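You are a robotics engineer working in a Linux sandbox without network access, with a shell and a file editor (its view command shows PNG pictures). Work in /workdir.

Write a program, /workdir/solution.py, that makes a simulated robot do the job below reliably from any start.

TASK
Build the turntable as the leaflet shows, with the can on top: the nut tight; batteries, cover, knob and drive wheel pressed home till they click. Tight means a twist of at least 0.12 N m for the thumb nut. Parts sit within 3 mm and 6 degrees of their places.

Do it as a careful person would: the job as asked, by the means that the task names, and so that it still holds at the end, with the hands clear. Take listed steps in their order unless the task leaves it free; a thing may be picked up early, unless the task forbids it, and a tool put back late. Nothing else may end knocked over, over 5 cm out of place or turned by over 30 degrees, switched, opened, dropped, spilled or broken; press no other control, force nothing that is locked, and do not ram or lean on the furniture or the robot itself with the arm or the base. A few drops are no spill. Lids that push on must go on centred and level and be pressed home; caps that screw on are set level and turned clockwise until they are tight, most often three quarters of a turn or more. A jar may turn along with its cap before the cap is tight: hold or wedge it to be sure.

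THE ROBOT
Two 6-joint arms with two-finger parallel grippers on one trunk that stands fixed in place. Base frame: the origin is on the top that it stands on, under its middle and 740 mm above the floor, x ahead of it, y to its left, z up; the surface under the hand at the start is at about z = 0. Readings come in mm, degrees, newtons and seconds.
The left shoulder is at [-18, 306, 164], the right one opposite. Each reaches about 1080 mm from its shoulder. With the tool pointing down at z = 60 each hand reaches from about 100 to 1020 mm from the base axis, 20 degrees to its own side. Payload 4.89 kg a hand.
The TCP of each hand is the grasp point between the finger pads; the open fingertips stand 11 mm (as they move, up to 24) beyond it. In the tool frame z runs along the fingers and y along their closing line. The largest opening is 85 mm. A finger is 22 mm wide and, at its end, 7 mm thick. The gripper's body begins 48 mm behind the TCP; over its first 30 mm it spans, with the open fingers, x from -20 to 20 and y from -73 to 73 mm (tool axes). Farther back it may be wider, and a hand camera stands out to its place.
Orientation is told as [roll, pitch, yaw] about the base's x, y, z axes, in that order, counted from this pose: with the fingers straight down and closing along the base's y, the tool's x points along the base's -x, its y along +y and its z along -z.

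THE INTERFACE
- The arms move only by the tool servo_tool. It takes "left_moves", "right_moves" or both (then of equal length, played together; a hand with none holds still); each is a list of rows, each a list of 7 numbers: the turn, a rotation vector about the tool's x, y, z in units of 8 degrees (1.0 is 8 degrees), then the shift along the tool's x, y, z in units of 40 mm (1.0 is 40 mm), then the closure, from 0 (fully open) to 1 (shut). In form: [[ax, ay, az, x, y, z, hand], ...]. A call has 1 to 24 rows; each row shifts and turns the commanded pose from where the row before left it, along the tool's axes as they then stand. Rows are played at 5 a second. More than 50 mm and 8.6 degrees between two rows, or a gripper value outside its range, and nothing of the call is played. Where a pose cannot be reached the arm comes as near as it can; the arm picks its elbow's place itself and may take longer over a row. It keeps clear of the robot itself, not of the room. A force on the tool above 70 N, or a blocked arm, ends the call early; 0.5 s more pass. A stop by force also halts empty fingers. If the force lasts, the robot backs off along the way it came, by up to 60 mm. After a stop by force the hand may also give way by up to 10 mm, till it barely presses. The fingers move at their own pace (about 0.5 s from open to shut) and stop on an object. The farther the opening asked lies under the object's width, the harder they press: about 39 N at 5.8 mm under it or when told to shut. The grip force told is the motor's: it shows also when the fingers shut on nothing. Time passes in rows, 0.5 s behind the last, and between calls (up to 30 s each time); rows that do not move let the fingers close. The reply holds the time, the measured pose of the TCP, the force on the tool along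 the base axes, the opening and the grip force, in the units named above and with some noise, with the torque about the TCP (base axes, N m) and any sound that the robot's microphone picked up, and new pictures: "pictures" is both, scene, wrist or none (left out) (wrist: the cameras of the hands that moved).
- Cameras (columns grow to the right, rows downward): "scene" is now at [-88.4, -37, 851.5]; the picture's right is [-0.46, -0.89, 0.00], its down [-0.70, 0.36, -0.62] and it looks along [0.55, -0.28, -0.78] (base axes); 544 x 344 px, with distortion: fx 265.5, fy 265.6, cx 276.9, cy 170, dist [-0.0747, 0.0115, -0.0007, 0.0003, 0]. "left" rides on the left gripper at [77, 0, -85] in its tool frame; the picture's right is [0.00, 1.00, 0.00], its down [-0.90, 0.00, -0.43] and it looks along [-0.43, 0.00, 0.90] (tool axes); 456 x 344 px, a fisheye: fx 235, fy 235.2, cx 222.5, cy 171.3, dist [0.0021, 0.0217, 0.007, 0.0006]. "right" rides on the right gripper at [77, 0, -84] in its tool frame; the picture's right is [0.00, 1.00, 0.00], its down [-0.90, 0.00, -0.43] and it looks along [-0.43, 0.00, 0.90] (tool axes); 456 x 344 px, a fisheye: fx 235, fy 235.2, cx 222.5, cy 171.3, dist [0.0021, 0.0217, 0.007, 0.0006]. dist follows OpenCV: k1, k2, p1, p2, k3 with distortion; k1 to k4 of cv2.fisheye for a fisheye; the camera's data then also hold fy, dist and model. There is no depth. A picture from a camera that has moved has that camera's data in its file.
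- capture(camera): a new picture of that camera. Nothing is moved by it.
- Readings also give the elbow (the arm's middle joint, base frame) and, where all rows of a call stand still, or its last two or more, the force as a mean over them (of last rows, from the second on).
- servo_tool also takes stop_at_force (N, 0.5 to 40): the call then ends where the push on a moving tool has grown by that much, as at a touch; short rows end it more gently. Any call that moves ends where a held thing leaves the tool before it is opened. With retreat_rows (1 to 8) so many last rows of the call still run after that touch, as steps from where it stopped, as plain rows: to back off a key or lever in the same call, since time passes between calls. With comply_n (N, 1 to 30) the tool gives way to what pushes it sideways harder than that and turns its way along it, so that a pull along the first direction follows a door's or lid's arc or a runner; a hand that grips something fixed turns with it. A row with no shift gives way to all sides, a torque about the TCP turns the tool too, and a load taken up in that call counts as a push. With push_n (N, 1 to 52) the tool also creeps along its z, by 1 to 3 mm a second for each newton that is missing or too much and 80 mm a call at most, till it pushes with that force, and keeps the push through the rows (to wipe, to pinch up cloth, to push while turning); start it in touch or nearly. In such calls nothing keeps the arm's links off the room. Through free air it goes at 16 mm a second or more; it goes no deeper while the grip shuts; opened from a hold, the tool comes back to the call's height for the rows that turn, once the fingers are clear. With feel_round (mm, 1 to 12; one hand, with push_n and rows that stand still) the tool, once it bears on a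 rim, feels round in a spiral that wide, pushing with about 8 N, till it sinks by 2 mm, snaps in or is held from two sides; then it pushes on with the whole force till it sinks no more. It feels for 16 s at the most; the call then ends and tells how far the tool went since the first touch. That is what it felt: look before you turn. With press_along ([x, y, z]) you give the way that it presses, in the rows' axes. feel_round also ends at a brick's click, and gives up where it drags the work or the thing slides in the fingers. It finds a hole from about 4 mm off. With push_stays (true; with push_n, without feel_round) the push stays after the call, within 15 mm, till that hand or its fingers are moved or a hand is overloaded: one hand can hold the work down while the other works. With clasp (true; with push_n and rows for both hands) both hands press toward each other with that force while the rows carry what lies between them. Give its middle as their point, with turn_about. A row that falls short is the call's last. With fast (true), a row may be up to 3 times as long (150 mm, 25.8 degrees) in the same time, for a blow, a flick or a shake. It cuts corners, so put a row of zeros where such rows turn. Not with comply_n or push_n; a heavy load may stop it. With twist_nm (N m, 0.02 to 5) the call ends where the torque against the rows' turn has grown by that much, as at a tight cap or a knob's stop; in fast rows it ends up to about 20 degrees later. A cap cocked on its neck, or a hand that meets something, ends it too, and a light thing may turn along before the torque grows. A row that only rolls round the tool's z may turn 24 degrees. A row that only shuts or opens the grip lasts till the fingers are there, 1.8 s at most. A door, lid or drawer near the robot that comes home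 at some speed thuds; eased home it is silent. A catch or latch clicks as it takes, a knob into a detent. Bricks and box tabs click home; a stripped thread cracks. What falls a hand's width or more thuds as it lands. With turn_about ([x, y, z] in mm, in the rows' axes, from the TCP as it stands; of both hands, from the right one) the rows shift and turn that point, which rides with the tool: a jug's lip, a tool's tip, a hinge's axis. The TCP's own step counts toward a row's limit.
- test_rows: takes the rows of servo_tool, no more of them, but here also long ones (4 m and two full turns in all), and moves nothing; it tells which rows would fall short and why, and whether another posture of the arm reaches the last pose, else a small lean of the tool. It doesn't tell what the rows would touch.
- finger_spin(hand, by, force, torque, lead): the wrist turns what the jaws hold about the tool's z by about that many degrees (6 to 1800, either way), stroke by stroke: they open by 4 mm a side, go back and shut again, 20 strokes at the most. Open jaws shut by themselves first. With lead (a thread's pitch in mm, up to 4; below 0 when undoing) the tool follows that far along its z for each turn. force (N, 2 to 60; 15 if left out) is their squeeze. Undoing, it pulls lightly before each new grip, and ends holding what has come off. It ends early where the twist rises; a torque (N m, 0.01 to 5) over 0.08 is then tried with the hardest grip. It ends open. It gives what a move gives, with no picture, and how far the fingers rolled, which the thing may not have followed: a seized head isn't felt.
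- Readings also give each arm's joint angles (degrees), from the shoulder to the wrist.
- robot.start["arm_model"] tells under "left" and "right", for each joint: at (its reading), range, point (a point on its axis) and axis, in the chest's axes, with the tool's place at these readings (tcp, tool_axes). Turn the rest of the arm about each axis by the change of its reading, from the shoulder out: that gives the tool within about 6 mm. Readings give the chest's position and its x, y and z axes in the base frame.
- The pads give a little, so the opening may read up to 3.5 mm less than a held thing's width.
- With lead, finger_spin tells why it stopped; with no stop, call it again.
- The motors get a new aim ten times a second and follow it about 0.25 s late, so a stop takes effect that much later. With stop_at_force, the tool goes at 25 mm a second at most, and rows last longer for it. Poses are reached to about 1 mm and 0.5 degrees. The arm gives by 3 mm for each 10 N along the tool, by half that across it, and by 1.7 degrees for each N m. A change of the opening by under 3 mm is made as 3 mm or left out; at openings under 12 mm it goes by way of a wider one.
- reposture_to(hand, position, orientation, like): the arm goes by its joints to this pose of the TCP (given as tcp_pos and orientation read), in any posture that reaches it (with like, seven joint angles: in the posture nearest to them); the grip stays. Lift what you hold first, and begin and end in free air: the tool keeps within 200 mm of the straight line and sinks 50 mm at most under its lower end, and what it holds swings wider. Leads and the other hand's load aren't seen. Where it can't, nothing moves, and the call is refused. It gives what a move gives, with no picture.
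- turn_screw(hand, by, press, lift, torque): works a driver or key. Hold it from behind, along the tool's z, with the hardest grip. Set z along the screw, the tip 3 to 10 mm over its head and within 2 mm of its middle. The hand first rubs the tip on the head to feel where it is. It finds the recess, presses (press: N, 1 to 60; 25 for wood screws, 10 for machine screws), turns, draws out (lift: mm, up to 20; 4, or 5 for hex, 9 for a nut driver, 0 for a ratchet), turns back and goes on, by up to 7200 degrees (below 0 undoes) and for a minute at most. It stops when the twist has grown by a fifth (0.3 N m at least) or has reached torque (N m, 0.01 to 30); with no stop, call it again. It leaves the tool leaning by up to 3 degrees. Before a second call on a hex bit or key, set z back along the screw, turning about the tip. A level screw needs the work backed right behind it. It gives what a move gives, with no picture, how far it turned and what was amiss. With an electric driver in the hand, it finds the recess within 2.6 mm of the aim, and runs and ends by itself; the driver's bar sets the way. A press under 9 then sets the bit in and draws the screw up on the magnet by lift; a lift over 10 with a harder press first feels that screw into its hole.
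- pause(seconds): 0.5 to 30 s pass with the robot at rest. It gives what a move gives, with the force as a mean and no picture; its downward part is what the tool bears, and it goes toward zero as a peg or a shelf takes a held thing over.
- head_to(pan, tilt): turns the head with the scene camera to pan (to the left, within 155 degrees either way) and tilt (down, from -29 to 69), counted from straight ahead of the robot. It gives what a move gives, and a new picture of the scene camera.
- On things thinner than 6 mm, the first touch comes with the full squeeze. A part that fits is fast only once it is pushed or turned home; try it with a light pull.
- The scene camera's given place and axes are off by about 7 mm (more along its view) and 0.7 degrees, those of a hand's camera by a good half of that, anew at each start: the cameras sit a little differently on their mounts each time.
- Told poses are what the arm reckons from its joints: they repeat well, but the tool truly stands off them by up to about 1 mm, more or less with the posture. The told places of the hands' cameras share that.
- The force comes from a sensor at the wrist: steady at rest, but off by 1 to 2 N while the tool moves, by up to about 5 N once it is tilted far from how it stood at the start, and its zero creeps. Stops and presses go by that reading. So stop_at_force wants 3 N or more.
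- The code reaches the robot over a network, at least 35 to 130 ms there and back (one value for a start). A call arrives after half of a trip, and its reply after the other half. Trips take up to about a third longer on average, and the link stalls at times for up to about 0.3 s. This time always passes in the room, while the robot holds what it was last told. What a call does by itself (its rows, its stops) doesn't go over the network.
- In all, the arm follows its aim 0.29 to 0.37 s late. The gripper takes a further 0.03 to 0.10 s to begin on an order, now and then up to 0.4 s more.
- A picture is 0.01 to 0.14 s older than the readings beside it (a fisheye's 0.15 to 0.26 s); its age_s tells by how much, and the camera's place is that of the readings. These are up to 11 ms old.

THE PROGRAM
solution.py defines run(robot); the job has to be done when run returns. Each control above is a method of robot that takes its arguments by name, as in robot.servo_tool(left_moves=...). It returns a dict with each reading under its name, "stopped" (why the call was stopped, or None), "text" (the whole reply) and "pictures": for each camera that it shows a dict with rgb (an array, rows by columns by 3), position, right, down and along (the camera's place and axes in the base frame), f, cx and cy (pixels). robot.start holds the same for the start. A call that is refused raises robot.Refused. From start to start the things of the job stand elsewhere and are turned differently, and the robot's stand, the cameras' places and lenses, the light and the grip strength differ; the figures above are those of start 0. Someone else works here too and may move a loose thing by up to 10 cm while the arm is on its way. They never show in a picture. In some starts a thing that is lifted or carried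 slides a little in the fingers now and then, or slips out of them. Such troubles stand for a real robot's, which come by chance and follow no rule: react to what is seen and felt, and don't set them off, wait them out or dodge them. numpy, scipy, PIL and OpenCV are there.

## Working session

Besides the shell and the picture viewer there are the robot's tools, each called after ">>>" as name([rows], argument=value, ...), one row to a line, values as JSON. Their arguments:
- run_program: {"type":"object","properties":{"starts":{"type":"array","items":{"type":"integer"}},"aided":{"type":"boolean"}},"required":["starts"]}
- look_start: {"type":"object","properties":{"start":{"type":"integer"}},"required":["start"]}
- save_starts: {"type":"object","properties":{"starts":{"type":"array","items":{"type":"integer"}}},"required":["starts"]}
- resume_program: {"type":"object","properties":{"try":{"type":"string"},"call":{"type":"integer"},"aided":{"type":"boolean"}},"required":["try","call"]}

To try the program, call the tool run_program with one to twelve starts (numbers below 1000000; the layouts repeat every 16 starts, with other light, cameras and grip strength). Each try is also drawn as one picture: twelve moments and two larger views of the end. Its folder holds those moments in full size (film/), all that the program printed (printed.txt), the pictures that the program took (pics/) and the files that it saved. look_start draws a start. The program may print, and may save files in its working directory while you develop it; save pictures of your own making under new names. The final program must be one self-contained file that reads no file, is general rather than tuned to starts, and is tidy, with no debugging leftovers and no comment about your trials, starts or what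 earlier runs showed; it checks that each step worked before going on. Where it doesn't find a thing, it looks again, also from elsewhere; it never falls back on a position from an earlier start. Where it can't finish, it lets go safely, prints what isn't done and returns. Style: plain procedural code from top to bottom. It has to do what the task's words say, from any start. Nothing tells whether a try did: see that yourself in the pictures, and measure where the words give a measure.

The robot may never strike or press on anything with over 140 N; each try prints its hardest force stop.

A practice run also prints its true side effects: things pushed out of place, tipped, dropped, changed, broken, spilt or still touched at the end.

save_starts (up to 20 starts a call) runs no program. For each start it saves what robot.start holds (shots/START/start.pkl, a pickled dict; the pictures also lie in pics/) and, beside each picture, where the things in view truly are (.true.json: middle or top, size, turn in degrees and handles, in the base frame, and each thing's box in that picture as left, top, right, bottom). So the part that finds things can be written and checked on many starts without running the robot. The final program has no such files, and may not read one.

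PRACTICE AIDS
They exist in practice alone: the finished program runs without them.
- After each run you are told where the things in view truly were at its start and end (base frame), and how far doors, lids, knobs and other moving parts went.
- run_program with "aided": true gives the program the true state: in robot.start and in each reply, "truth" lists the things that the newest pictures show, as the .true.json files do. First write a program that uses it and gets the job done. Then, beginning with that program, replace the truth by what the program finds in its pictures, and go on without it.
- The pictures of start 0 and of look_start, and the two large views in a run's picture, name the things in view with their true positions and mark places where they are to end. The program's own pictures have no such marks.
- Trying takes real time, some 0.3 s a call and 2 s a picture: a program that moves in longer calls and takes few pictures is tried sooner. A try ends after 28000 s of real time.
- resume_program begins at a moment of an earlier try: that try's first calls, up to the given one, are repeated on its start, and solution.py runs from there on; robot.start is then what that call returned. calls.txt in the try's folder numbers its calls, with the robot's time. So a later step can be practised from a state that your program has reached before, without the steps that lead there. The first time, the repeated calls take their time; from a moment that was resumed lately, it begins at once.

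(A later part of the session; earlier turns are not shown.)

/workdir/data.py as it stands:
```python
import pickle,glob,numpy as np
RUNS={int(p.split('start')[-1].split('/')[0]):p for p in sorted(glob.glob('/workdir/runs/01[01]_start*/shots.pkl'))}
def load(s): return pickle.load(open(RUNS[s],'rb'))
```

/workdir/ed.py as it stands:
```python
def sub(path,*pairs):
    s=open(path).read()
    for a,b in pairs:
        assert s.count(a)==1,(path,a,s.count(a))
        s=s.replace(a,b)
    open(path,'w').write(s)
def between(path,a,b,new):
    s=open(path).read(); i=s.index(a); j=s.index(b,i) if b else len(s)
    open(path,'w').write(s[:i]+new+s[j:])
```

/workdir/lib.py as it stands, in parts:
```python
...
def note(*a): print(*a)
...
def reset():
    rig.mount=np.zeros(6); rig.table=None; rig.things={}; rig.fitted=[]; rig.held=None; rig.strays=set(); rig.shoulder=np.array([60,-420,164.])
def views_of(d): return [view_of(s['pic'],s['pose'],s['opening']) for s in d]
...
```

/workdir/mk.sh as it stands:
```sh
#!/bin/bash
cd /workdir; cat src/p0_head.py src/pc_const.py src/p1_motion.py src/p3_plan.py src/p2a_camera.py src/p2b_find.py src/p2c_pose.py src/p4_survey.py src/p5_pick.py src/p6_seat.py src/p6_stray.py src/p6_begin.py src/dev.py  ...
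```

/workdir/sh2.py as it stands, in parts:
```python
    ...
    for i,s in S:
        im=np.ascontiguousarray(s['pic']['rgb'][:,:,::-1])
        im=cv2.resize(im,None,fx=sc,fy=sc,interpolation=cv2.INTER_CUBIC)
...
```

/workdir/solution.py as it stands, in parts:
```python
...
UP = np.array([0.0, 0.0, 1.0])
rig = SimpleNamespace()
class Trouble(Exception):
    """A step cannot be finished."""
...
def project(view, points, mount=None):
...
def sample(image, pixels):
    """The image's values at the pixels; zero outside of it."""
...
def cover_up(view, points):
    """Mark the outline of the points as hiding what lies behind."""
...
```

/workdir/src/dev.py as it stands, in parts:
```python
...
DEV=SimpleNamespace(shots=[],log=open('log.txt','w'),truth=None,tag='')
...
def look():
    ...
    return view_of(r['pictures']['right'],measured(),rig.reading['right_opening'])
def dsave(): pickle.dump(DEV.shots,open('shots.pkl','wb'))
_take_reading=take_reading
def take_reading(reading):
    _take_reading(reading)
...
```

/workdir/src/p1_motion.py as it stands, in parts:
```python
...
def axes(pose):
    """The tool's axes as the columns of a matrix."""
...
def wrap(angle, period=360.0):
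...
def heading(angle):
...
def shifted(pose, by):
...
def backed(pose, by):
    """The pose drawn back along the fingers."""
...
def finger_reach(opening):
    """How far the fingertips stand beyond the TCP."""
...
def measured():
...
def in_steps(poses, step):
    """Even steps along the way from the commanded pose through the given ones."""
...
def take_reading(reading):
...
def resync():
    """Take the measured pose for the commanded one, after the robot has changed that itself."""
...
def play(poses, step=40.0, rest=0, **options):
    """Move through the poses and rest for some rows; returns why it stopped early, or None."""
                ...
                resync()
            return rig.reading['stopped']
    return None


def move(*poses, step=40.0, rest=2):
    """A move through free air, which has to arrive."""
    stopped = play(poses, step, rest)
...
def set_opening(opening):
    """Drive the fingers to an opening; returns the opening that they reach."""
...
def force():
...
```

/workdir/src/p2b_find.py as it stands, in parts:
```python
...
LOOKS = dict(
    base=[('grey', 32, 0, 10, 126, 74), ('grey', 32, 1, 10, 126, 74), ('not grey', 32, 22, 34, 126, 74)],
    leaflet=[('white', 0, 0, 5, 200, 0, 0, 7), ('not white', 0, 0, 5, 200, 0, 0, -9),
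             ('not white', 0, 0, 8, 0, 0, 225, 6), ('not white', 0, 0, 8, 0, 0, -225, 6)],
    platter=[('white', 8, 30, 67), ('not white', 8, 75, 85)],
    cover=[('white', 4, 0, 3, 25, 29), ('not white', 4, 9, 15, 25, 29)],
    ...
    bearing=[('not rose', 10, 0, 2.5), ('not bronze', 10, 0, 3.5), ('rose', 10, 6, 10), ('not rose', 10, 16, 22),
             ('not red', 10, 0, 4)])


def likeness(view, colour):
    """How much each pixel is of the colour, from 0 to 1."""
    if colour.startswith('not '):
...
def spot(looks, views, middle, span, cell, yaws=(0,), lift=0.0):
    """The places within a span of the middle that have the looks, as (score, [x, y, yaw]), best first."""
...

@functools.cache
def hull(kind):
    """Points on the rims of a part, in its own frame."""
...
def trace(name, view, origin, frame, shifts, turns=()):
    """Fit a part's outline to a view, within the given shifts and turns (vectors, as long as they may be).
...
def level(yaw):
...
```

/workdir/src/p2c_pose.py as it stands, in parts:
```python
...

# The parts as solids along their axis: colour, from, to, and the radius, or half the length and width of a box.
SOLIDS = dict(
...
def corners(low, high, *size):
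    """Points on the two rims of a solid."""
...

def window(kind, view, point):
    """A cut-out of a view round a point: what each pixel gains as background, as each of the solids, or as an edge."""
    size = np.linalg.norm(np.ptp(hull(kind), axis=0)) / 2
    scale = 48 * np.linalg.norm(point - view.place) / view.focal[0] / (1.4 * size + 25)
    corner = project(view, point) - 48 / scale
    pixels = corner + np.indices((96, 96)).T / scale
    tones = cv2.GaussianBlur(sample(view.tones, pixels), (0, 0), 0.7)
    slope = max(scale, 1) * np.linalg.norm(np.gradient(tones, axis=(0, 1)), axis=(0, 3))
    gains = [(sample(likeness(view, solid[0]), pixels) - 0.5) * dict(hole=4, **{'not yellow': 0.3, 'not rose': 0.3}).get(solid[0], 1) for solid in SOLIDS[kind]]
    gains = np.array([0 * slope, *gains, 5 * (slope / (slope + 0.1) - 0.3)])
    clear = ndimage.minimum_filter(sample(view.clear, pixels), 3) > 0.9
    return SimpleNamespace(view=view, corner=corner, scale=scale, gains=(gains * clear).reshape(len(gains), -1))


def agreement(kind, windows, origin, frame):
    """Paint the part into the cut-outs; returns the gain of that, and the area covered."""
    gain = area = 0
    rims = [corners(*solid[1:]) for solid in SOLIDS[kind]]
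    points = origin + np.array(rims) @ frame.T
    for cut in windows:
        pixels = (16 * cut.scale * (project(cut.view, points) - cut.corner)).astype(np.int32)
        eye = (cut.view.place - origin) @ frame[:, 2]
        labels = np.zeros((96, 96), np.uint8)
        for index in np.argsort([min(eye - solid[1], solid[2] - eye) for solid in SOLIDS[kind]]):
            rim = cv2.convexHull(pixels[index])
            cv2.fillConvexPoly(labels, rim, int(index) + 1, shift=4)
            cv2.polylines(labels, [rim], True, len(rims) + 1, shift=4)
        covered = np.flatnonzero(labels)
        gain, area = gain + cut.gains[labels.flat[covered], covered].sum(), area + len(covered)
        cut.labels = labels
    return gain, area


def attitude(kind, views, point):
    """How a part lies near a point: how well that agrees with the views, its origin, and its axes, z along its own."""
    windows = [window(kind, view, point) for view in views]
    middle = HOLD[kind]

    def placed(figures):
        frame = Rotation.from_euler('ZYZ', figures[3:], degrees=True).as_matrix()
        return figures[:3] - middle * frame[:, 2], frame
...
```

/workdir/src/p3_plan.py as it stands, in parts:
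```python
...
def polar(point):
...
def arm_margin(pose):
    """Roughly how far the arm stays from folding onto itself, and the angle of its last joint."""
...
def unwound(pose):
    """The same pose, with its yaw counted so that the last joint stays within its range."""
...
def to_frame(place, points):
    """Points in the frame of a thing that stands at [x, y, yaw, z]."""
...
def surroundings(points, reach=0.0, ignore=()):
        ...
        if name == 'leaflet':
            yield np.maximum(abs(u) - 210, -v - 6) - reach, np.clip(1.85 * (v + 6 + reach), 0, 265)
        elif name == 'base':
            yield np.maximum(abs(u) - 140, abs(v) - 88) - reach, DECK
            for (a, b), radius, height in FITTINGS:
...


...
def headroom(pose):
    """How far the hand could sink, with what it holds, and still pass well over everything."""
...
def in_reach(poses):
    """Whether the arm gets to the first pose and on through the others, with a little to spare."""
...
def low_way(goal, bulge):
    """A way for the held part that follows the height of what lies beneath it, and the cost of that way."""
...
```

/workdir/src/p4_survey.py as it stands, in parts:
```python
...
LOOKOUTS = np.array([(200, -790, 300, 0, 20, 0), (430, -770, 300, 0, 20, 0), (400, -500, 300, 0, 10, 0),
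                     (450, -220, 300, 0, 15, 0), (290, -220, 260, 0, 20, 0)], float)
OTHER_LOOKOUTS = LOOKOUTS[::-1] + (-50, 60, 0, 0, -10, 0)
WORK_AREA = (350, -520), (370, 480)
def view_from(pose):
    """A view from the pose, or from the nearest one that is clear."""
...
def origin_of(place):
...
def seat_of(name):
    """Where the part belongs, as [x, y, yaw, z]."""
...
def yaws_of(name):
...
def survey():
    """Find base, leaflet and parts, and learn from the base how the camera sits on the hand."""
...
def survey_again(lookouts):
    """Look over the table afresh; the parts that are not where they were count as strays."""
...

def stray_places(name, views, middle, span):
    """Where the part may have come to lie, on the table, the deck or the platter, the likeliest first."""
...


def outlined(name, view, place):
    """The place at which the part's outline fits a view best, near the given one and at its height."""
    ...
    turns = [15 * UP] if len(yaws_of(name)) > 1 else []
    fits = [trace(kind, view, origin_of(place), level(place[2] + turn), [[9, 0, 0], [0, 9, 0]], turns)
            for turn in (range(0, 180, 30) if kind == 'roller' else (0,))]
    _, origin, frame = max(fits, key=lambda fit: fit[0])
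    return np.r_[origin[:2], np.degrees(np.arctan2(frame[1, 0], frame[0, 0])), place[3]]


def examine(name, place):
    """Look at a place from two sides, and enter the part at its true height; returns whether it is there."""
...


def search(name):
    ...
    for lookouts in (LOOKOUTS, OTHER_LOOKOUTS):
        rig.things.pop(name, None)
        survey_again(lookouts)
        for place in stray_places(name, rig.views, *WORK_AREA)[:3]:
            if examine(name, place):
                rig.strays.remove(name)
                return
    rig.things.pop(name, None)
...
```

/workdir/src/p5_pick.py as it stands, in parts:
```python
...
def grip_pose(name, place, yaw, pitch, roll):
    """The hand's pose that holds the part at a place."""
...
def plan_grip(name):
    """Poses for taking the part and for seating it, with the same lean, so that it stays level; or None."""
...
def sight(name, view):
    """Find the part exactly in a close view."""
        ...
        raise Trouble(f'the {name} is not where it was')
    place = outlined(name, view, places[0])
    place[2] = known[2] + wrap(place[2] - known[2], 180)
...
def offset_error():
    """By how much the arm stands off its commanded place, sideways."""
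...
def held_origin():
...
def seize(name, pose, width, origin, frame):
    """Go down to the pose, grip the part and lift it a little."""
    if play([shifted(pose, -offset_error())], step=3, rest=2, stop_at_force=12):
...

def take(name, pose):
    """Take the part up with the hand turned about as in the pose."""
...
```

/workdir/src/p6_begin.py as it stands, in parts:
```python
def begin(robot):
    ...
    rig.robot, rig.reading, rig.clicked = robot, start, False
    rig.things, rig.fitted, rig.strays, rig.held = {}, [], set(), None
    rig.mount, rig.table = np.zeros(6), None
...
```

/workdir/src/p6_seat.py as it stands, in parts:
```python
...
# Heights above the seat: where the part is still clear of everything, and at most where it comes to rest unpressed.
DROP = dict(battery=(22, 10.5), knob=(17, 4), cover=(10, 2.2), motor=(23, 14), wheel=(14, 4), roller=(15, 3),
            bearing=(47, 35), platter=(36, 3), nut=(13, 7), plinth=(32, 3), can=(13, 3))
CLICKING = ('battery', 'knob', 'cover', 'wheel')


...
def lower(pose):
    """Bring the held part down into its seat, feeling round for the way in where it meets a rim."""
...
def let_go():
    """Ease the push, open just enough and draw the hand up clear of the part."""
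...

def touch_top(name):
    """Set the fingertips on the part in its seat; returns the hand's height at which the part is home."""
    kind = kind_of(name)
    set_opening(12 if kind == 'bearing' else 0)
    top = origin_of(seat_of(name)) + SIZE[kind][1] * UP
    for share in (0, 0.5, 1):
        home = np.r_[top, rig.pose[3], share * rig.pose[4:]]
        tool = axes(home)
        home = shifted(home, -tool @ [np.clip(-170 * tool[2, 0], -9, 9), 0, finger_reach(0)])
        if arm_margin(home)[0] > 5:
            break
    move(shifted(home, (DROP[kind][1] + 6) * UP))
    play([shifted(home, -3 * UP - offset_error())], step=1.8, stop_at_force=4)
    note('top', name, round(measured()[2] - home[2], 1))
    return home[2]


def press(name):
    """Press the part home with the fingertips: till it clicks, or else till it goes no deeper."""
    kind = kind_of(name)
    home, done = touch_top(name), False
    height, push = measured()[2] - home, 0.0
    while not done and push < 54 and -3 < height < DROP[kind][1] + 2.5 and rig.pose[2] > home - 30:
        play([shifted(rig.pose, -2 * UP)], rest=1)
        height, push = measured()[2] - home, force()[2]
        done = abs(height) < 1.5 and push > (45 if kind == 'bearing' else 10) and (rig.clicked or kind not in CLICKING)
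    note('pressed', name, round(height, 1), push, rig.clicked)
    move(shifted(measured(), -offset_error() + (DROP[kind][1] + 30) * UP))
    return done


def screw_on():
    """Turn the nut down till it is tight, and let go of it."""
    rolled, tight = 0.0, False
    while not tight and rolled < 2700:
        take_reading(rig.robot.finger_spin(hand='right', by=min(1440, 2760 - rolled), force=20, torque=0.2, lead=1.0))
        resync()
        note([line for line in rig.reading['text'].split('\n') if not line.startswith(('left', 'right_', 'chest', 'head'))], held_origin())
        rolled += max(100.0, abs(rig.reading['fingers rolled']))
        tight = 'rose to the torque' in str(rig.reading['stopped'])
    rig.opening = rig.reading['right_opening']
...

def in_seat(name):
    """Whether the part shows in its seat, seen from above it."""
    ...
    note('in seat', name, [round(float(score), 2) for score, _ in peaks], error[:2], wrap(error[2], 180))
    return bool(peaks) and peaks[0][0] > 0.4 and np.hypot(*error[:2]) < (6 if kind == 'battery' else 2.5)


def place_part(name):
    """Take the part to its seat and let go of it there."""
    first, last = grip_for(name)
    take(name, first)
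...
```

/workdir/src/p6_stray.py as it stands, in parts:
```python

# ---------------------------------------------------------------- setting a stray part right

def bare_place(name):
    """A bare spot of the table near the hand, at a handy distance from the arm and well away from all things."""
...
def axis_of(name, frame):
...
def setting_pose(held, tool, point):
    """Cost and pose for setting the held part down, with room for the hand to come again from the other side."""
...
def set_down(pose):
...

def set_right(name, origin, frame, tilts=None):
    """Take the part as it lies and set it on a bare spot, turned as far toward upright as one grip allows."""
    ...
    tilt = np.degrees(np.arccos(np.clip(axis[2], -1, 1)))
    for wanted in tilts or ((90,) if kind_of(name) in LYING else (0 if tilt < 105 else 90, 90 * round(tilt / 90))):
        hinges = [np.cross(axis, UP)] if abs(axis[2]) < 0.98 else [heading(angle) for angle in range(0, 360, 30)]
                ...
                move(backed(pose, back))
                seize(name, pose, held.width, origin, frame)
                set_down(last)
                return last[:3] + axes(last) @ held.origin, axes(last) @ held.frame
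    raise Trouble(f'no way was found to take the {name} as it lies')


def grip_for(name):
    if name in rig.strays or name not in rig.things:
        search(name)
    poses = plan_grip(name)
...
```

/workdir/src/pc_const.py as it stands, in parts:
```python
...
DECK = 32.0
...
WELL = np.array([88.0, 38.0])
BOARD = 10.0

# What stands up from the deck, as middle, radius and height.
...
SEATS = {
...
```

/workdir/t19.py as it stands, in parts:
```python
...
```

```bash
cd /workdir; cp -r src src_v2; python - <<'E'
from ed import *
# motion: a pose out of reach ends the move
sub('src/p1_motion.py',("""            return rig.reading['stopped']
    return None
""","""            return rig.reading['stopped']
        if 'right hand out of reach' in rig.reading['text']:
            resync()
            return 'out of reach'
    return None
"""))
sub('src/p3_plan.py',("""np.clip(1.85 * (v + 6 + reach), 0, 265)
""","""np.clip(1.85 * (v + 6 + reach), 0, 265)
            yield WALL - v - reach, 300.0
"""))
sub('src/pc_const.py',("BOARD = 10.0\n","""
# The height of the parts board, and how far behind the leaflet's foot the wall may begin.
BOARD = 10.0
WALL = 140.0
"""))
sub('src/p2b_find.py',("""             ('not red', 10, 0, 4)])
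""","""             ('not red', 10, 0, 4)])
LOOKS_TIPPED = dict(
    can=[('brown', 30, 0, 15), ('not brown', 30, 75, 85)], wheel=[('dark', 12, 0, 6), ('not dark', 12, 19, 25)],
    motor=[('steel', 15, 0, 9), ('not steel', 15, 26, 32)], bearing=[('rose', 12, 0, 5), ('not rose', 12, 18, 24)])
"""))
between('src/p2c_pose.py','# The parts as solids','@functools.cache','''# The parts as solids along their axis: colour, how much that counts, from, to, and the radius or a box's half sides.
SOLIDS = dict(
    battery=[('blue', 1, -24.5, 24, 7), ('not blue', 2, 24, 25.5, 2.7)],
    roller=[('not yellow', 0.3, -12, -5.5, 2), ('yellow', 1, -5.5, 5.5, 7.7), ('not yellow', 0.3, 5.5, 12, 2)],
    knob=[('hole', 4, -0.1, 0, 3.5), ('red', 1, 0, 16.5, 12)],
    wheel=[('dark', 1, 0, 10.5, 12), ('yellow', 1, 10.5, 11, 7.4)],
    nut=[('hole', 4, -0.1, 0, 3.5), ('yellow', 1, 0, 12, 12.3)],
    bearing=[('not rose', 0.3, -0.2, -0.1, 6), ('rose', 1, -0.1, 0, 10), ('not rose', 0.3, 0, 10, 12),
             ('rose', 1, 10, 10.1, 10), ('not rose', 0.3, 10.1, 10.2, 6)],
    motor=[('dark', 1, 0, 3, 12.3), ('steel', 1, 3, 28, 12.3), ('bronze', 2, 28, 32, 4.3), ('steel', 1, 32, 41, 1.8)],
    plinth=[('hole', 4, -0.1, 0, 19), ('purple', 1, 0, 39.5, 28), ('purple', 1, 39.5, 39.6, 23)],
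    can=[('brown', 1, 0, 104, 22.5), ('cream', 1, 104, 127, 18.5)],
    platter=[('white', 1, 0, 8.5, 70), ('white', 1, 8.5, 21.5, 18)],
    cover=[('white', 1, 0, 5.5, 31, 35), ('white', 1, 5.5, 15, 16, 6)])


''')
between('src/p2c_pose.py','def window',None,'''def window(kind, view, point):
    """A cut-out of a view round a point: what each pixel gains as background, as each of the solids, or as an edge."""
    size = np.linalg.norm(np.ptp(hull(kind), axis=0)) / 2
    scale = 48 * np.linalg.norm(point - view.place) / view.focal[0] / (1.4 * size + 25)
    corner = project(view, point) - 48 / scale
    pixels = corner + np.indices((96, 96)).T / scale
    tones = cv2.GaussianBlur(sample(view.tones, pixels), (0, 0), 0.7)
    slope = max(scale, 1) * np.linalg.norm(np.gradient(tones, axis=(0, 1)), axis=(0, 3))
    gains = [weight * (sample(likeness(view, colour), pixels) - 0.5) for colour, weight, *_ in SOLIDS[kind]]
    gains = np.array([0 * slope, *gains, 5 * (slope / (slope + 0.1) - 0.3)])
    clear = ndimage.minimum_filter(sample(view.clear, pixels), 3) > 0.9
    return SimpleNamespace(view=view, corner=corner, scale=scale, gains=(gains * clear).reshape(len(gains), -1))


def agreement(kind, windows, origin, frame):
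    """Paint the part into the cut-outs, from far to near; returns the gain of that, and the area covered."""
    gain = area = 0
    points = origin + np.array([corners(*solid[2:]) for solid in SOLIDS[kind]]) @ frame.T
    for cut in windows:
        pixels = (16 * cut.scale * (project(cut.view, points) - cut.corner)).astype(np.int32)
        eye = (cut.view.place - origin) @ frame[:, 2]
        labels = np.zeros((96, 96), np.uint8)
        for index in np.argsort([min(eye - solid[2], solid[3] - eye) for solid in SOLIDS[kind]]):
            rim = cv2.convexHull(pixels[index])
            cv2.fillConvexPoly(labels, rim, int(index) + 1, shift=4)
            cv2.polylines(labels, [rim], True, len(points) + 1, shift=4)
        covered = np.flatnonzero(labels)
        gain, area = gain + cut.gains[labels.flat[covered], covered].sum(), area + len(covered)
    return gain, area


def attitude(kind, views, point):
    """How a part lies whose middle is near a point: how well that agrees with the views, its origin and its axes."""
    windows = [window(kind, view, point) for view in views]

    def placed(figures):
        frame = Rotation.from_euler('ZYZ', figures[3:], degrees=True).as_matrix()
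        return figures[:3] - HOLD[kind] * frame[:, 2], frame

    def cost(figures):
        return -agreement(kind, windows, *placed(figures))[0]

    def refined(figures):
        simplex = figures + np.vstack([np.zeros(6), np.diag([2, 2, 2, 15, 15, 15])])
        return minimize(cost, figures, method='Nelder-Mead', options=dict(initial_simplex=simplex, maxfev=250)).x

    span = 12 + 0.4 * max(SIZE[kind])
    bounds = [(value - span, value + span) for value in point] + [(-200, 200), (-100, 200), (-100, 100)]
    best = differential_evolution(cost, bounds, maxiter=50, seed=0, polish=False).x
    for _ in range(2):
        turns = (0, 0, 0), (0, 180, 0), (90, 0, 0), (90, 180, 0), (0, 90, 0), (0, -90, 0), (0, 0, 90)
        best = min((refined(best + np.r_[0, 0, 0, turn]) for turn in turns), key=cost)
    origin, frame = placed(best)
    gain, area = agreement(kind, windows, origin, frame)
    return gain / (area + 1), origin, frame[:, [2, 0, 1]] if kind in LYING else frame
''')
# survey: strays
s=open('src/p4_survey.py').read()
i=s.index('def stray_places'); j=s.index('def outlined'); k=s.index('def examine')
s=s[:i]+s[j:k].rstrip()+'\n'
open('src/p4_survey.py','w').write(s)
sub('src/p4_survey.py',("""def outlined(name, view, place):""","""def outlined(name, view, place, tries=(0,)):"""),
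("""    fits = [trace(kind, view, origin_of(place), level(place[2] + turn), [[9, 0, 0], [0, 9, 0]], turns)
            for turn in (range(0, 180, 30) if kind == 'roller' else (0,))]
""","""    fits = [trace(kind, view, origin_of(place), level(place[2] + turn), [[9, 0, 0], [0, 9, 0]], turns) for turn in tries]
"""))
sub('src/p5_pick.py',("place = outlined(name, view, places[0])","place = outlined(name, view, places[0], range(0, 180 if kind_of(name) == 'roller' else 1, 30))"),
('''"""Go down to the pose, grip the part and lift it a little."""''','''"""Go down to the pose and grip the part."""'''),
("""    rig.things.pop(name, None)
    move(shifted(rig.pose, 20 * UP), step=12, rest=1)
""","""    rig.things.pop(name, None)


def lift():
    move(shifted(rig.pose, 20 * UP), step=12, rest=1)
"""))
between('src/p5_pick.py','def take(',None,'''def take(name, pose, examined):
    """Grip the part with the hand turned about as in the pose; unless just examined, it is sighted on the way down."""
    kind = kind_of(name)
    width, tips, spare = GRIP[kind]
    clear = SIZE[kind][1] - tips + 10
    rig.opening = width + spare
    for go, back in ((travel, clear + 50), (move, clear)):
        go(backed(pose, back))
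        before = rig.things[name]
        place = before if examined else sight(name, look())
        pose = grip_pose(name, place, pose[3] + place[2] - before[2], *pose[4:])
    move(backed(pose, clear - 7), rest=1)
    seize(name, pose, width, origin_of(place), level(pose[3] + 180 * round((place[2] - pose[3]) / 180)))
''')
sub('src/p6_stray.py',("""                seize(name, pose, held.width, origin, frame)
                set_down(last)
                return last[:3] + axes(last) @ held.origin, axes(last) @ held.frame
""","""                seize(name, pose, held.width, origin, frame)
                lift()
                set_down(last)
                return
"""),("def set_right(name, origin, frame, tilts=None):","def set_right(name, origin, frame):"),
("for wanted in tilts or ((90,) if kind_of(name) in LYING else (0 if tilt < 105 else 90, 90 * round(tilt / 90))):",
 "for wanted in (90,) if kind_of(name) in LYING else (0 if tilt < 105 else 90, 90 * round(tilt / 90)):"))
between('src/p6_stray.py','\n\ndef grip_for',None,'')
s=open('src/p6_stray.py').read()
s=s.replace("# ---------------------------------------------------------------- setting a stray part right\n","""# ---------------------------------------------------------------- finding a stray part

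def unclaimed(name, origin):
    \"\"\"Whether a part can lie there: before the leaflet, low unless on the base, and not just where a like one is.\"\"\"
    for other, place in rig.things.items():
        u, v, z = to_frame(place, origin)
        if other == 'leaflet':
            ruled_out = abs(u) < 215 and v > 0
        elif other == 'base':
            ruled_out = z >= 20 and (abs(u) > 150 or abs(v) > 98)
        else:
            alike = abs(SIZE[kind_of(other)][0] - SIZE[kind_of(name)][0]) < 2
            ruled_out = alike and np.hypot(u, v) < 10 and abs(z - place[3]) < 25
        if ruled_out:
            return False
    return True


def stray_points(name, views, middle, span, near):
    \"\"\"Where the middle of the part may be, at any height and however it lies; the likeliest and nearest first.\"\"\"
    kind, found, points = kind_of(name), [], []
    radius = RADII.get(kind, 0)
    ways = [(LOOKS[kind], radius - LYING.get(kind, 0), HOLD[kind])]
    if kind in LOOKS_TIPPED:
        ways.append((LOOKS_TIPPED[kind], 0, SIZE[kind][0]))
    for floor, (looks, lift, rise) in itertools.product((0, BOARD, 20, DECK, 44, 57, SEATS[name][2] - radius), ways):
        for score, place in spot(looks, views, middle, span, 2 + 2 * (max(SIZE[kind]) > 41), yaws_of(name), floor + lift)[:30]:
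            origin = np.r_[place[:2], floor + radius]
            if score > 0.12 and unclaimed(name, origin):
                found.append((score / (150 + np.hypot(*(origin[:2] - near[:2]))), origin + rise * UP))
    for _, point in sorted(found, key=lambda peak: -peak[0]):
        if all(np.hypot(*(point - other)[:2]) > 25 for other in points):
            points.append(point)
    return points


def examine(name, point):
    \"\"\"Look at a point from four sides; returns the part's origin and axes if it lies there.\"\"\"
    kind = kind_of(name)
    height = point[2] + max(2 * SIZE[kind][0], SIZE[kind][1]) + 25
    yaws = polar(point)[1] + np.array([-135, -45, 45, 135])
    views = [view_from(np.r_[(point - 25 * heading(yaw))[:2], height, yaw, 0, 0]) for yaw in yaws]
    for view, other in itertools.product(views, rig.things):
        if kind_of(other) == kind:
            cover_up(view, origin_of(rig.things[other]) + hull(kind) @ level(rig.things[other][2]).T)
    fits = [attitude(kind, views, middle) for middle in stray_points(name, views, point, 40, point)[:2] or [point]]
    score, origin, frame = max(fits, key=lambda fit: fit[0])
    note('examine', name, point, [round(fit[0], 2) for fit in fits], origin, (100 * axis_of(name, frame)).round())
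    return (origin, frame) if score > (0.2 if kind in ('motor', 'bearing') else 0.35) and unclaimed(name, origin) else None


def search(name):
    \"\"\"Find a part that is not where it was last seen; returns its origin and axes.\"\"\"
    kind, near = kind_of(name), rig.things.get(name, rig.pose)
    set_opening(85)
    for lookouts in (LOOKOUTS, OTHER_LOOKOUTS):
        survey_again(lookouts)
        rig.things.pop(name, None)
        for point in stray_points(name, rig.views, *WORK_AREA, near)[:4]:
            found = examine(name, point)
            if found:
                origin, frame = found
                yaw = np.degrees(np.arctan2(frame[1, 0], frame[0, 0]))
                rests = np.r_[np.array([0, BOARD, DECK]) + RADII.get(kind, 0), LYING.get(kind, 57)]
                rest = rests[np.argmin(abs(rests - origin[2] + 0.8))]
                rig.things[name] = np.r_[origin[:2], yaw if kind == 'battery' else wrap(yaw + 90, 180) - 90,
                                         rest if abs(origin[2] - rest) < 2.5 else origin[2]]
                return found
    raise Trouble(f'the {name} was not found')


# ---------------------------------------------------------------- setting a stray part right
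""")
open('src/p6_stray.py','w').write(s)
# seat
sub('src/p6_seat.py',("roller=(15, 3)","roller=(15, 6)"))
between('src/p6_seat.py','def touch_top','def in_seat','''def touch_top(name):
    """Set the fingertips on the part in its seat, as upright as the arm can; returns the pose at which it is home."""
    kind = kind_of(name)
    set_opening(12 if kind == 'bearing' else 0)
    top = origin_of(seat_of(name)) + SIZE[kind][1] * UP
    for pitch in range(0, 31, 5):
        home = unwound(np.r_[top, polar(top)[1] if pitch else rig.pose[3], pitch, 0])
        tool = axes(home)
        home = shifted(home, -tool @ [np.clip(-170 * tool[2, 0], -9, 9), 0, finger_reach(0)])
        way = [shifted(home, height * UP) for height in (DROP[kind][1] + 25, DROP[kind][1] + 6, -12)]
        if arm_margin(way[2])[0] > 3 and in_reach(way):
            break
    move(*way[:2])
    play([shifted(home, -3 * UP - offset_error())], step=1.8, stop_at_force=4)
    note('top', name, round(measured()[2] - home[2], 1), pitch)
    return home


def press(name):
    """Press the part home with the fingertips, till it clicks or bears firmly; returns whether it is at its depth."""
    kind = kind_of(name)
    home = touch_top(name)
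    for _ in range(40):
        height, push = measured()[2] - home[2], force()[2]
        done = abs(height) < 1.8 and push > (min(10, PUSH[kind]) if rig.clicked else PUSH[kind])
        if done or push > 54 or not -3 < height < DROP[kind][1] + 2.5 or play([shifted(rig.pose, -2 * UP)], rest=1):
            break
    note('pressed', name, round(height, 1), push, rig.clicked)
    play([shifted(home, (DROP[kind][1] + 30) * UP)], rest=2)
    resync()
    return done


def screw_on():
    """Turn the nut down till it is tight, and draw the hand up."""
    rig.held, rolled, tight = None, 0.0, False
    while not tight and rolled < 2700:
        take_reading(rig.robot.finger_spin(hand='right', by=min(1440, 2760 - rolled), force=20, torque=0.2, lead=1.0))
        resync()
        note([line for line in rig.reading['text'].split('\\n') if not line.startswith(('left', 'right_', 'chest', 'head'))], rig.pose)
        rolled += max(100.0, abs(rig.reading['fingers rolled']))
        tight = 'rose to the torque' in str(rig.reading['stopped'])
    set_opening(GRIP['nut'][0] + 12)
    move(shifted(rig.pose, 40 * UP), step=15)
    if not tight:
        raise Trouble('the nut did not come tight')


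''')
sub('src/p6_seat.py',("CLICKING = ('battery', 'knob', 'cover', 'wheel')\n","""
# The push in newtons under which a part has to stand at its depth, unless it has clicked home before.
PUSH = dict(battery=50, knob=50, cover=50, wheel=50, motor=10, bearing=35, nut=3)
"""),("(6 if kind == 'battery' else 2.5)","dict(battery=6, roller=4).get(kind, 2.5)"))
s=open('src/p6_seat.py').read(); i=s.index('\n\ndef place_part'); open('src/p6_seat.py','w').write(s[:i])
s=open('src/p6_begin.py').read()
open('src/p6_begin.py','w').write('''

# ---------------------------------------------------------------- the job

def at_seat(name):
    """Whether the part was last seen in its seat; the nut also where it is on its thread."""
    error = rig.things[name] - seat_of(name)
    askew = len(yaws_of(name)) > 1 and abs(wrap(error[2], 180)) > 15
    return np.hypot(*error[:2]) < 3 and abs(error[3]) < (8 if name == 'nut' else 3) and not askew


def advance(name):
    """Take the next step with a part, as it lies now; returns whether it is then home."""
    stray = name in rig.strays or name not in rig.things
    origin, frame = search(name) if stray else (origin_of(rig.things[name]), level(rig.things[name][2]))
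    rig.strays.add(name)
    rise = axis_of(name, frame)[2]
    lies_right = abs(rise) < 0.17 if kind_of(name) in LYING else rise > 0.99
    there = lies_right and at_seat(name)
    if name == 'nut' or not there:
        poses = lies_right and plan_grip(name)
        if not poses:
            set_right(name, origin, frame)
            return False
        take(name, poses[0], stray)
        if not there:
            lift()
            rig.clicked = False
            lower(poses[1])
        if name == 'nut':
            screw_on()
        else:
            let_go()
    rig.things[name] = seat_of(name)
    rig.fitted.add(name)
    return (kind_of(name) not in PUSH or press(name)) and (there or in_seat(name))


def free_hand():
    """Lift the hand out of where it is, and set down what it holds."""
    resync()
    if rig.held:
        move(shifted(rig.pose, max(5.0, -headroom(rig.pose)) * UP), step=8)
        set_down(setting_pose(rig.held, axes(rig.pose), bare_place(rig.held.name))[1])
    else:
        play([backed(rig.pose, max(20.0, 10 - headroom(rig.pose)))], step=15, rest=2)
        resync()


def fit(name):
    """Fit one part, and check it; where a step fails, look again and go on from what is seen."""
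    troubled = False
    for _ in range(10):
        try:
            if troubled:
                free_hand()
            troubled = False
            if advance(name):
                return
            note('NOT HOME', name)
        except (Trouble, rig.robot.Refused) as trouble:
            print(f'Trouble: {trouble}.')
            note('TROUBLE', trouble, rig.pose)
            troubled = True
        rig.fitted.discard(name)
    raise Trouble(f'the {name} could not be fitted')
'''+s.replace("{}, [], set(), None","{}, set(), set(), None"))
E
sed -i "s/rig.fitted=\[\]/rig.fitted=set()/" lib.py t18.py
python t19.py; cat > exp/r2.py <<'E'
# full build with forced drops (practice only)
import random
_carry=carry
DROPS=dict(left=0,count={})
def carry(goal):
    name=rig.held.name
    if DROPS['left']>0 and np.hypot(*(goal-rig.pose)[:2])>60 and np.hypot(*(goal[:2]-seat_of(name)[:2]))<40:
        DROPS['left']-=1
        _,way=min((low_way(goal,b) for b in range(-200,151,50)),key=lambda o:o[0])
        steps=in_steps(list(way),6)
        def out(p):
            u,v,_=to_frame(rig.things['base'],p[:3]+axes(p)@rig.held.origin); return max(abs(u)-140,abs(v)-88)
        edge=next((i for i,p in enumerate(steps) if out(p)<0),0)
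        mode=RNG.choice(MODES)
        k={'edge':edge+RNG.randint(-2,0),'deck':RNG.randint(edge,len(steps)-1),'any':RNG.randint(0,len(steps)-1)}[mode]
        k=max(1,min(k,len(steps)-1))
        move(*steps[:k],step=16,rest=0)
        note('FORCED DROP',name,mode,held_origin(),round(out(rig.pose)))
        w=rig.held.width; rig.held=None; set_opening(w+20)
        raise Trouble(f'the {name} was dropped on purpose')
    _carry(goal)
def run(robot):
    global RNG,MODES
    RNG=random.Random(int(robot.start['pictures']['right']['rgb'].sum())+SEED); MODES=['edge','deck']
    begin(robot)
    try:
        survey()
        for name in SEATS:
            DEV.tag=name
            DROPS['left']=int(RNG.random()<P and name not in ('roller 2','roller 3'))
            fit(name)
        move(shifted(rig.pose,60*UP))
        print('done')
    except Trouble as e: print('FAILED',e,rig.pose); note('FAILED',e)
    finally: dsave()
SEED=0; P=1.0
E
python - <<'E'
from ed import *
sub('/workdir/src/dev.py',("def dsave(): pickle.dump(DEV.shots,open('shots.pkl','wb'))","""def dsave():
    for s in DEV.shots: s['pic']=dict(s['pic'],rgb=cv2.imencode('.jpg',s['pic']['rgb'][:,:,::-1],[cv2.IMWRITE_JPEG_QUALITY,97,cv2.IMWRITE_JPEG_SAMPLING_FACTOR,0x111111])[1])
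    pickle.dump(DEV.shots,open('shots.pkl','wb'))"""))
s=open('/workdir/lib.py').read()
s+='''def shots(run):
    d=pickle.load(open('/workdir/runs/%s/shots.pkl'%run,'rb'))
    for s in d:
        if s['pic']['rgb'].ndim<3: s['pic']['rgb']=cv2.imdecode(s['pic']['rgb'],1)[:,:,::-1]
    return d
'''
open('/workdir/lib.py','w').write(s)
sub('/workdir/sh2.py',("im=np.ascontiguousarray(s['pic']['rgb'][:,:,::-1])","im=s['pic']['rgb']; im=cv2.imdecode(im,1) if im.ndim<3 else np.ascontiguousarray(im[:,:,::-1])"))
import cv2; print(cv2.__version__, cv2.IMWRITE_JPEG_SAMPLING_FACTOR)
E
./mk.sh exp/r2.py; python -m pyflakes solution.py 2>/dev/null | head
```

```text
4.12.0 7Traceback (most recent call last):
  File "/workdir/t19.py", line 6, in <module>
    print(tag,round(q,2),o+f[:,2]*SIZE[name][1]/2-c,round(np.degrees(np.arccos(f[:,2]@a))),rig.fits,round(time.time()-t,1))
                                                                                           ^^^^^^^^
AttributeError: 'types.SimpleNamespace' object has no attribute 'fits'
```

```bash
cd /workdir; sed -i 's/rig.fits,//' t19.py; python t19.py; grep "plan battery" runs/021_start13/log.txt runs/021_start11/log.txt | cut -c1-200
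cat > t20.py <<'E'
from lib import *
reset(); d=shots('021_start11'); V=views_of(d)
rig.mount=d[70]['mount']; rig.things=dict(d[74]['things']); rig.fitted=set(d[74]['fitted'])
print(rig.things.keys())
for name in ['can','wheel','motor','bearing','roller 1','nut','cover','battery 1','knob']:
    T=dict(rig.things); rig.things.pop(name,None)
    t=time.time(); print(name,T.get(name),np.array(stray_points(name,V[69:75],*WORK_AREA,np.array([350,-550.]))[:4]).round().tolist(),round(time.time()-t,1)); rig.things=T
E
python t20.py
```

```text
knob 0 0.66 [-0.18 -0.    0.17] 1 1.7
knob 90 0.74 [-0.04 -0.28  0.83] 4 2.3
knob 180 0.81 [ 0.07 -0.17  0.45] 1 1.7
motor 0 0.31 [ 0.47 -0.46  1.21] 1 2.8
motor 90 0.4 [ 0.39 -0.5   1.68] 1 2.6
can 0 0.56 [-1.17 -0.19 -0.14] 0 2.4
can 90 0.63 [-0.05 -0.6   0.95] 1 2.4
nut 0 0.73 [0.42 0.72 1.59] 3 1.5
nut 90 0.79 [-0.06  0.8   1.76] 1 2.0
nut 180 0.83 [-0.83  0.28  1.13] 2 2.0
wheel 0 0.75 [0.07 0.44 0.57] 0 1.7
wheel 90 0.69 [-0.59  0.59  0.7 ] 5 2.0
wheel 180 0.65 [-0.2   0.12  0.13] 3 1.6
plinth 0 0.64 [-1.08  0.61  1.27] 1 2.1
plinth 90 0.72 [-0.65  0.31  1.57] 2 2.7
runs/021_start13/log.txt:[22] plan battery 1 (array([ 198. , -170. ,   36.7,   75. ,    0. ,    0. ]), array([ 467.9, -574.7,   41.8,   82. ,    0. ,    0. ]))
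runs/021_start13/log.txt:[26] plan battery 2 (array([ 169. , -248.4,   37.4,   75. ,   10. ,    0. ]), array([ 443.2, -567.3,   42.5,   81.9,   10. ,    0. ]))
runs/021_start11/log.txt:[11] plan battery 1 (array([ 214. , -144. ,   36.7,  -75. ,    0. ,    0. ]), array([ 372.5, -557.6,   41.8,  -92.4,    0. ,    0. ]))
runs/021_start11/log.txt:[15] plan battery 2 (array([ 231.8, -231.5,   36.6,  -75. ,    0. ,   -5. ]), array([ 347.4, -556.7,   41.8,  -92.5,    0. ,    0. ]))
dict_keys(['base', 'leaflet', 'battery 1', 'battery 2', 'knob', 'cover', 'motor', 'wheel', 'roller 1', 'roller 2', 'roller 3', 'roller 4', 'bearing', 'platter', 'nut', 'plinth'])
can None [[462.0, -600.0, 32.0], [378.0, -552.0, 22.0], [530.0, -356.0, 32.0], [382.0, -412.0, 54.0]] 1.2
wheel [ 381.   -474.64  -92.23   46.5 ] [[382.0, -474.0, 52.0], [132.0, -414.0, 12.0], [80.0, -492.0, 12.0], [110.0, -474.0, 12.0]] 2.8
motor [ 381.   -474.64  -92.23   14.  ] [[248.0, -584.0, 32.0], [244.0, -552.0, 32.0], [394.0, -602.0, 26.0], [400.0, -492.0, 56.0]] 3.5
bearing [ 327.29 -412.2   -92.23   38.7 ] [[286.0, -552.0, 56.0], [446.0, -608.0, 22.0], [258.0, -556.0, 32.0], [348.0, -404.0, 51.0]] 3.1
roller 1 [ 325.35 -462.16  -92.23   41.  ] [] 5.1
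nut [ 327.29 -412.2   -92.23   72.  ] [] 1.2
cover [ 359.7  -556.57  -92.23   30.  ] [[362.0, -556.0, 43.0], [378.0, -580.0, 21.0], [346.0, -584.0, 11.0], [378.0, -420.0, 68.0]] 1.3
battery 1 [ 372.19 -557.06  -92.23   20.4 ] [[-20.0, -224.0, 17.0], [98.0, -158.0, 17.0], [56.0, -92.0, 17.0], [-20.0, -330.0, 17.0]] 3.6
knob [ 273.77 -553.23  -92.23   34.  ] [[274.0, -554.0, 40.0]] 1.1
```

```bash
cd /workdir; python - <<'E'
from ed import *
sub('src/p6_stray.py',("            if score > 0.12 and unclaimed(name, origin):","            if score > 0.12 and polar(origin)[0] > 130 and polar(origin)[1] < 90 and unclaimed(name, origin):"))
E
./mk.sh exp/r2.py
```

```text
(no output)
```

>>> run_program(starts=[15,1])

```text
start 15: the program ran to its end; ended at 1533 s after 775 calls; force stops 0; side effects: none; picture: runs/023_start15/film.png
truly, at the start (base frame, mm): turntable base middle [319.0, -536.0, 40.0], turned -110.0 degrees; motor middle [94.0, -705.0, 21.0], turned -167.0 degrees; roller middle [233.0, -175.0, 16.0], turned -92.0 degrees; roller middle [231.0, -219.0, 16.0], turned -92.0 degrees; roller middle [230.0, -263.0, 16.0], turned -92.0 degrees; roller middle [228.0, -307.0, 16.0], turned -92.0 degrees; ball bearing middle [35.0, -754.0, 5.0], turned 146.0 degrees; platter middle [433.0, -286.0, 11.0], turned -177.0 degrees; plinth middle [366.0, -751.0, 20.0], turned 169.0 degrees; display can middle [378.0, -874.0, 64.0], turned -87.0 degrees; battery middle [168.0, -194.0, 15.0], turned -92.0 degrees; battery middle [165.0, -282.0, 15.0], turned -92.0 degrees; battery cover middle [251.0, -897.0, 8.0], turned -119.0 degrees; speed knob middle [92.0, -649.0, 9.0], turned 174.0 degrees; drive wheel middle [41.0, -658.0, 6.0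], turned -171.0 degrees; thumb nut middle [176.0, -729.0, 6.0], turned 141.0 degrees
truly, at the end (base frame, mm): turntable base middle [319.0, -536.0, 40.0], turned -110.0 degrees; motor middle [94.0, -705.0, 21.0], turned -167.0 degrees; roller middle [234.0, -175.0, 16.0], turned -92.0 degrees; roller middle [232.0, -219.0, 16.0], turned -92.0 degrees; roller middle [230.0, -263.0, 16.0], turned -92.0 degrees; roller middle [228.0, -307.0, 16.0], turned -92.0 degrees; ball bearing middle [35.0, -754.0, 5.0], turned 146.0 degrees; platter middle [433.0, -286.0, 11.0], turned -177.0 degrees; plinth middle [366.0, -751.0, 20.0], turned 169.0 degrees; display can middle [378.0, -874.0, 64.0], turned -87.0 degrees; battery middle [336.0, -636.0, 21.0], turned -110.0 degrees; battery middle [144.0, -445.0, 7.0], turned -85.0 degrees; speed knob middle [92.0, -649.0, 9.0], turned 174.0 degrees; drive wheel middle [41.0, -658.0, 6.0], turned -171.0 degrees; thumb nut middle [176.0, -729.0, 6.0], turned 141.0 degrees; parts board middle [197.0, -239.0, 5.0], turned -92.0 degrees
Trouble: the battery 1 was dropped on purpose.
Trouble: the battery 2 was dropped on purpose.
Trouble: the battery 2 was not found.
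Trouble: the battery 2 was not found.
Trouble: the battery 2 was not found.
Trouble: the battery 2 was not found.
Trouble: the battery 2 was not found.
Trouble: the battery 2 was not found.
Trouble: the battery 2 was not found.
Trouble: the battery 2 was not found.
Trouble: the battery 2 was not found.
FAILED the battery 2 could not be fitted [ 159.9 -139.9   92.1  208.9    0.     0. ]

start 1: the program ran to its end; ended at 2218 s after 1067 calls; force stops 0; side effects: none; picture: runs/023_start1/film.png
truly, at the start (base frame, mm): turntable base middle [312.0, -486.0, 40.0], turned -85.0 degrees; motor middle [328.0, -676.0, 21.0], turned -168.0 degrees; roller middle [195.0, -144.0, 16.0], turned -84.0 degrees; roller middle [199.0, -188.0, 16.0], turned -84.0 degrees; roller middle [204.0, -232.0, 16.0], turned -84.0 degrees; roller middle [209.0, -276.0, 16.0], turned -84.0 degrees; ball bearing middle [177.0, -672.0, 5.0], turned -173.0 degrees; platter middle [501.0, -232.0, 11.0], turned 153.0 degrees; plinth middle [368.0, -753.0, 20.0], turned 178.0 degrees; display can middle [406.0, -865.0, 64.0], turned -88.0 degrees; battery middle [133.0, -173.0, 15.0], turned -84.0 degrees; battery middle [143.0, -261.0, 15.0], turned -84.0 degrees; battery cover middle [307.0, -847.0, 8.0], turned -92.0 degrees; speed knob middle [202.0, -749.0, 9.0], turned 161.0 degrees; drive wheel middle [148.0, -749.0, 6.0], turned 163.0 degrees; thumb nut middle [252.0, -702.0, 6.0], turned -146.0 degrees
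truly, at the end (base frame, mm): turntable base middle [312.0, -486.0, 40.0], turned -85.0 degrees; motor middle [328.0, -677.0, 21.0], turned -168.0 degrees; roller middle [195.0, -144.0, 16.0], turned -84.0 degrees; roller middle [199.0, -188.0, 16.0], turned -84.0 degrees; roller middle [204.0, -232.0, 16.0], turned -84.0 degrees; roller middle [209.0, -276.0, 16.0], turned -84.0 degrees; ball bearing middle [177.0, -672.0, 5.0], turned -173.0 degrees; platter middle [501.0, -232.0, 11.0], turned 153.0 degrees; plinth middle [368.0, -753.0, 20.0], turned 178.0 degrees; display can middle [406.0, -865.0, 64.0], turned -88.0 degrees; battery middle [370.0, -569.0, 21.0], turned -84.0 degrees; battery middle [345.0, -571.0, 21.0], turned -84.0 degrees; battery cover middle [324.0, -645.0, 25.0], turned -85.0 degrees; speed knob middle [272.0, -578.0, 43.0], turned 151.0 degrees; drive wheel middle [148.0, -749.0, 6.0], turned 163.0 degrees; thumb nut middle [252.0, -702.0, 6.0], turned -146.0 degrees
Trouble: the battery 1 has been moved.
Trouble: the battery 1 was dropped on purpose.
Trouble: the battery 2 was dropped on purpose.
Trouble: the knob was dropped on purpose.
Trouble: the cover was dropped on purpose.
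Trouble: the cover was not found.
Trouble: the cover was not found.
Trouble: the cover was not found.
Trouble: the arm fell short of its aim.
Trouble: the arm fell short of its aim.
Trouble: the cover was not found.
Trouble: no way was found to take the cover as it lies.
Trouble: the cover was not found.
Trouble: the cover was not found.
FAILED the cover could not be fitted [ 374.1 -390.9  152.   143.5   -0.     0. ]
```

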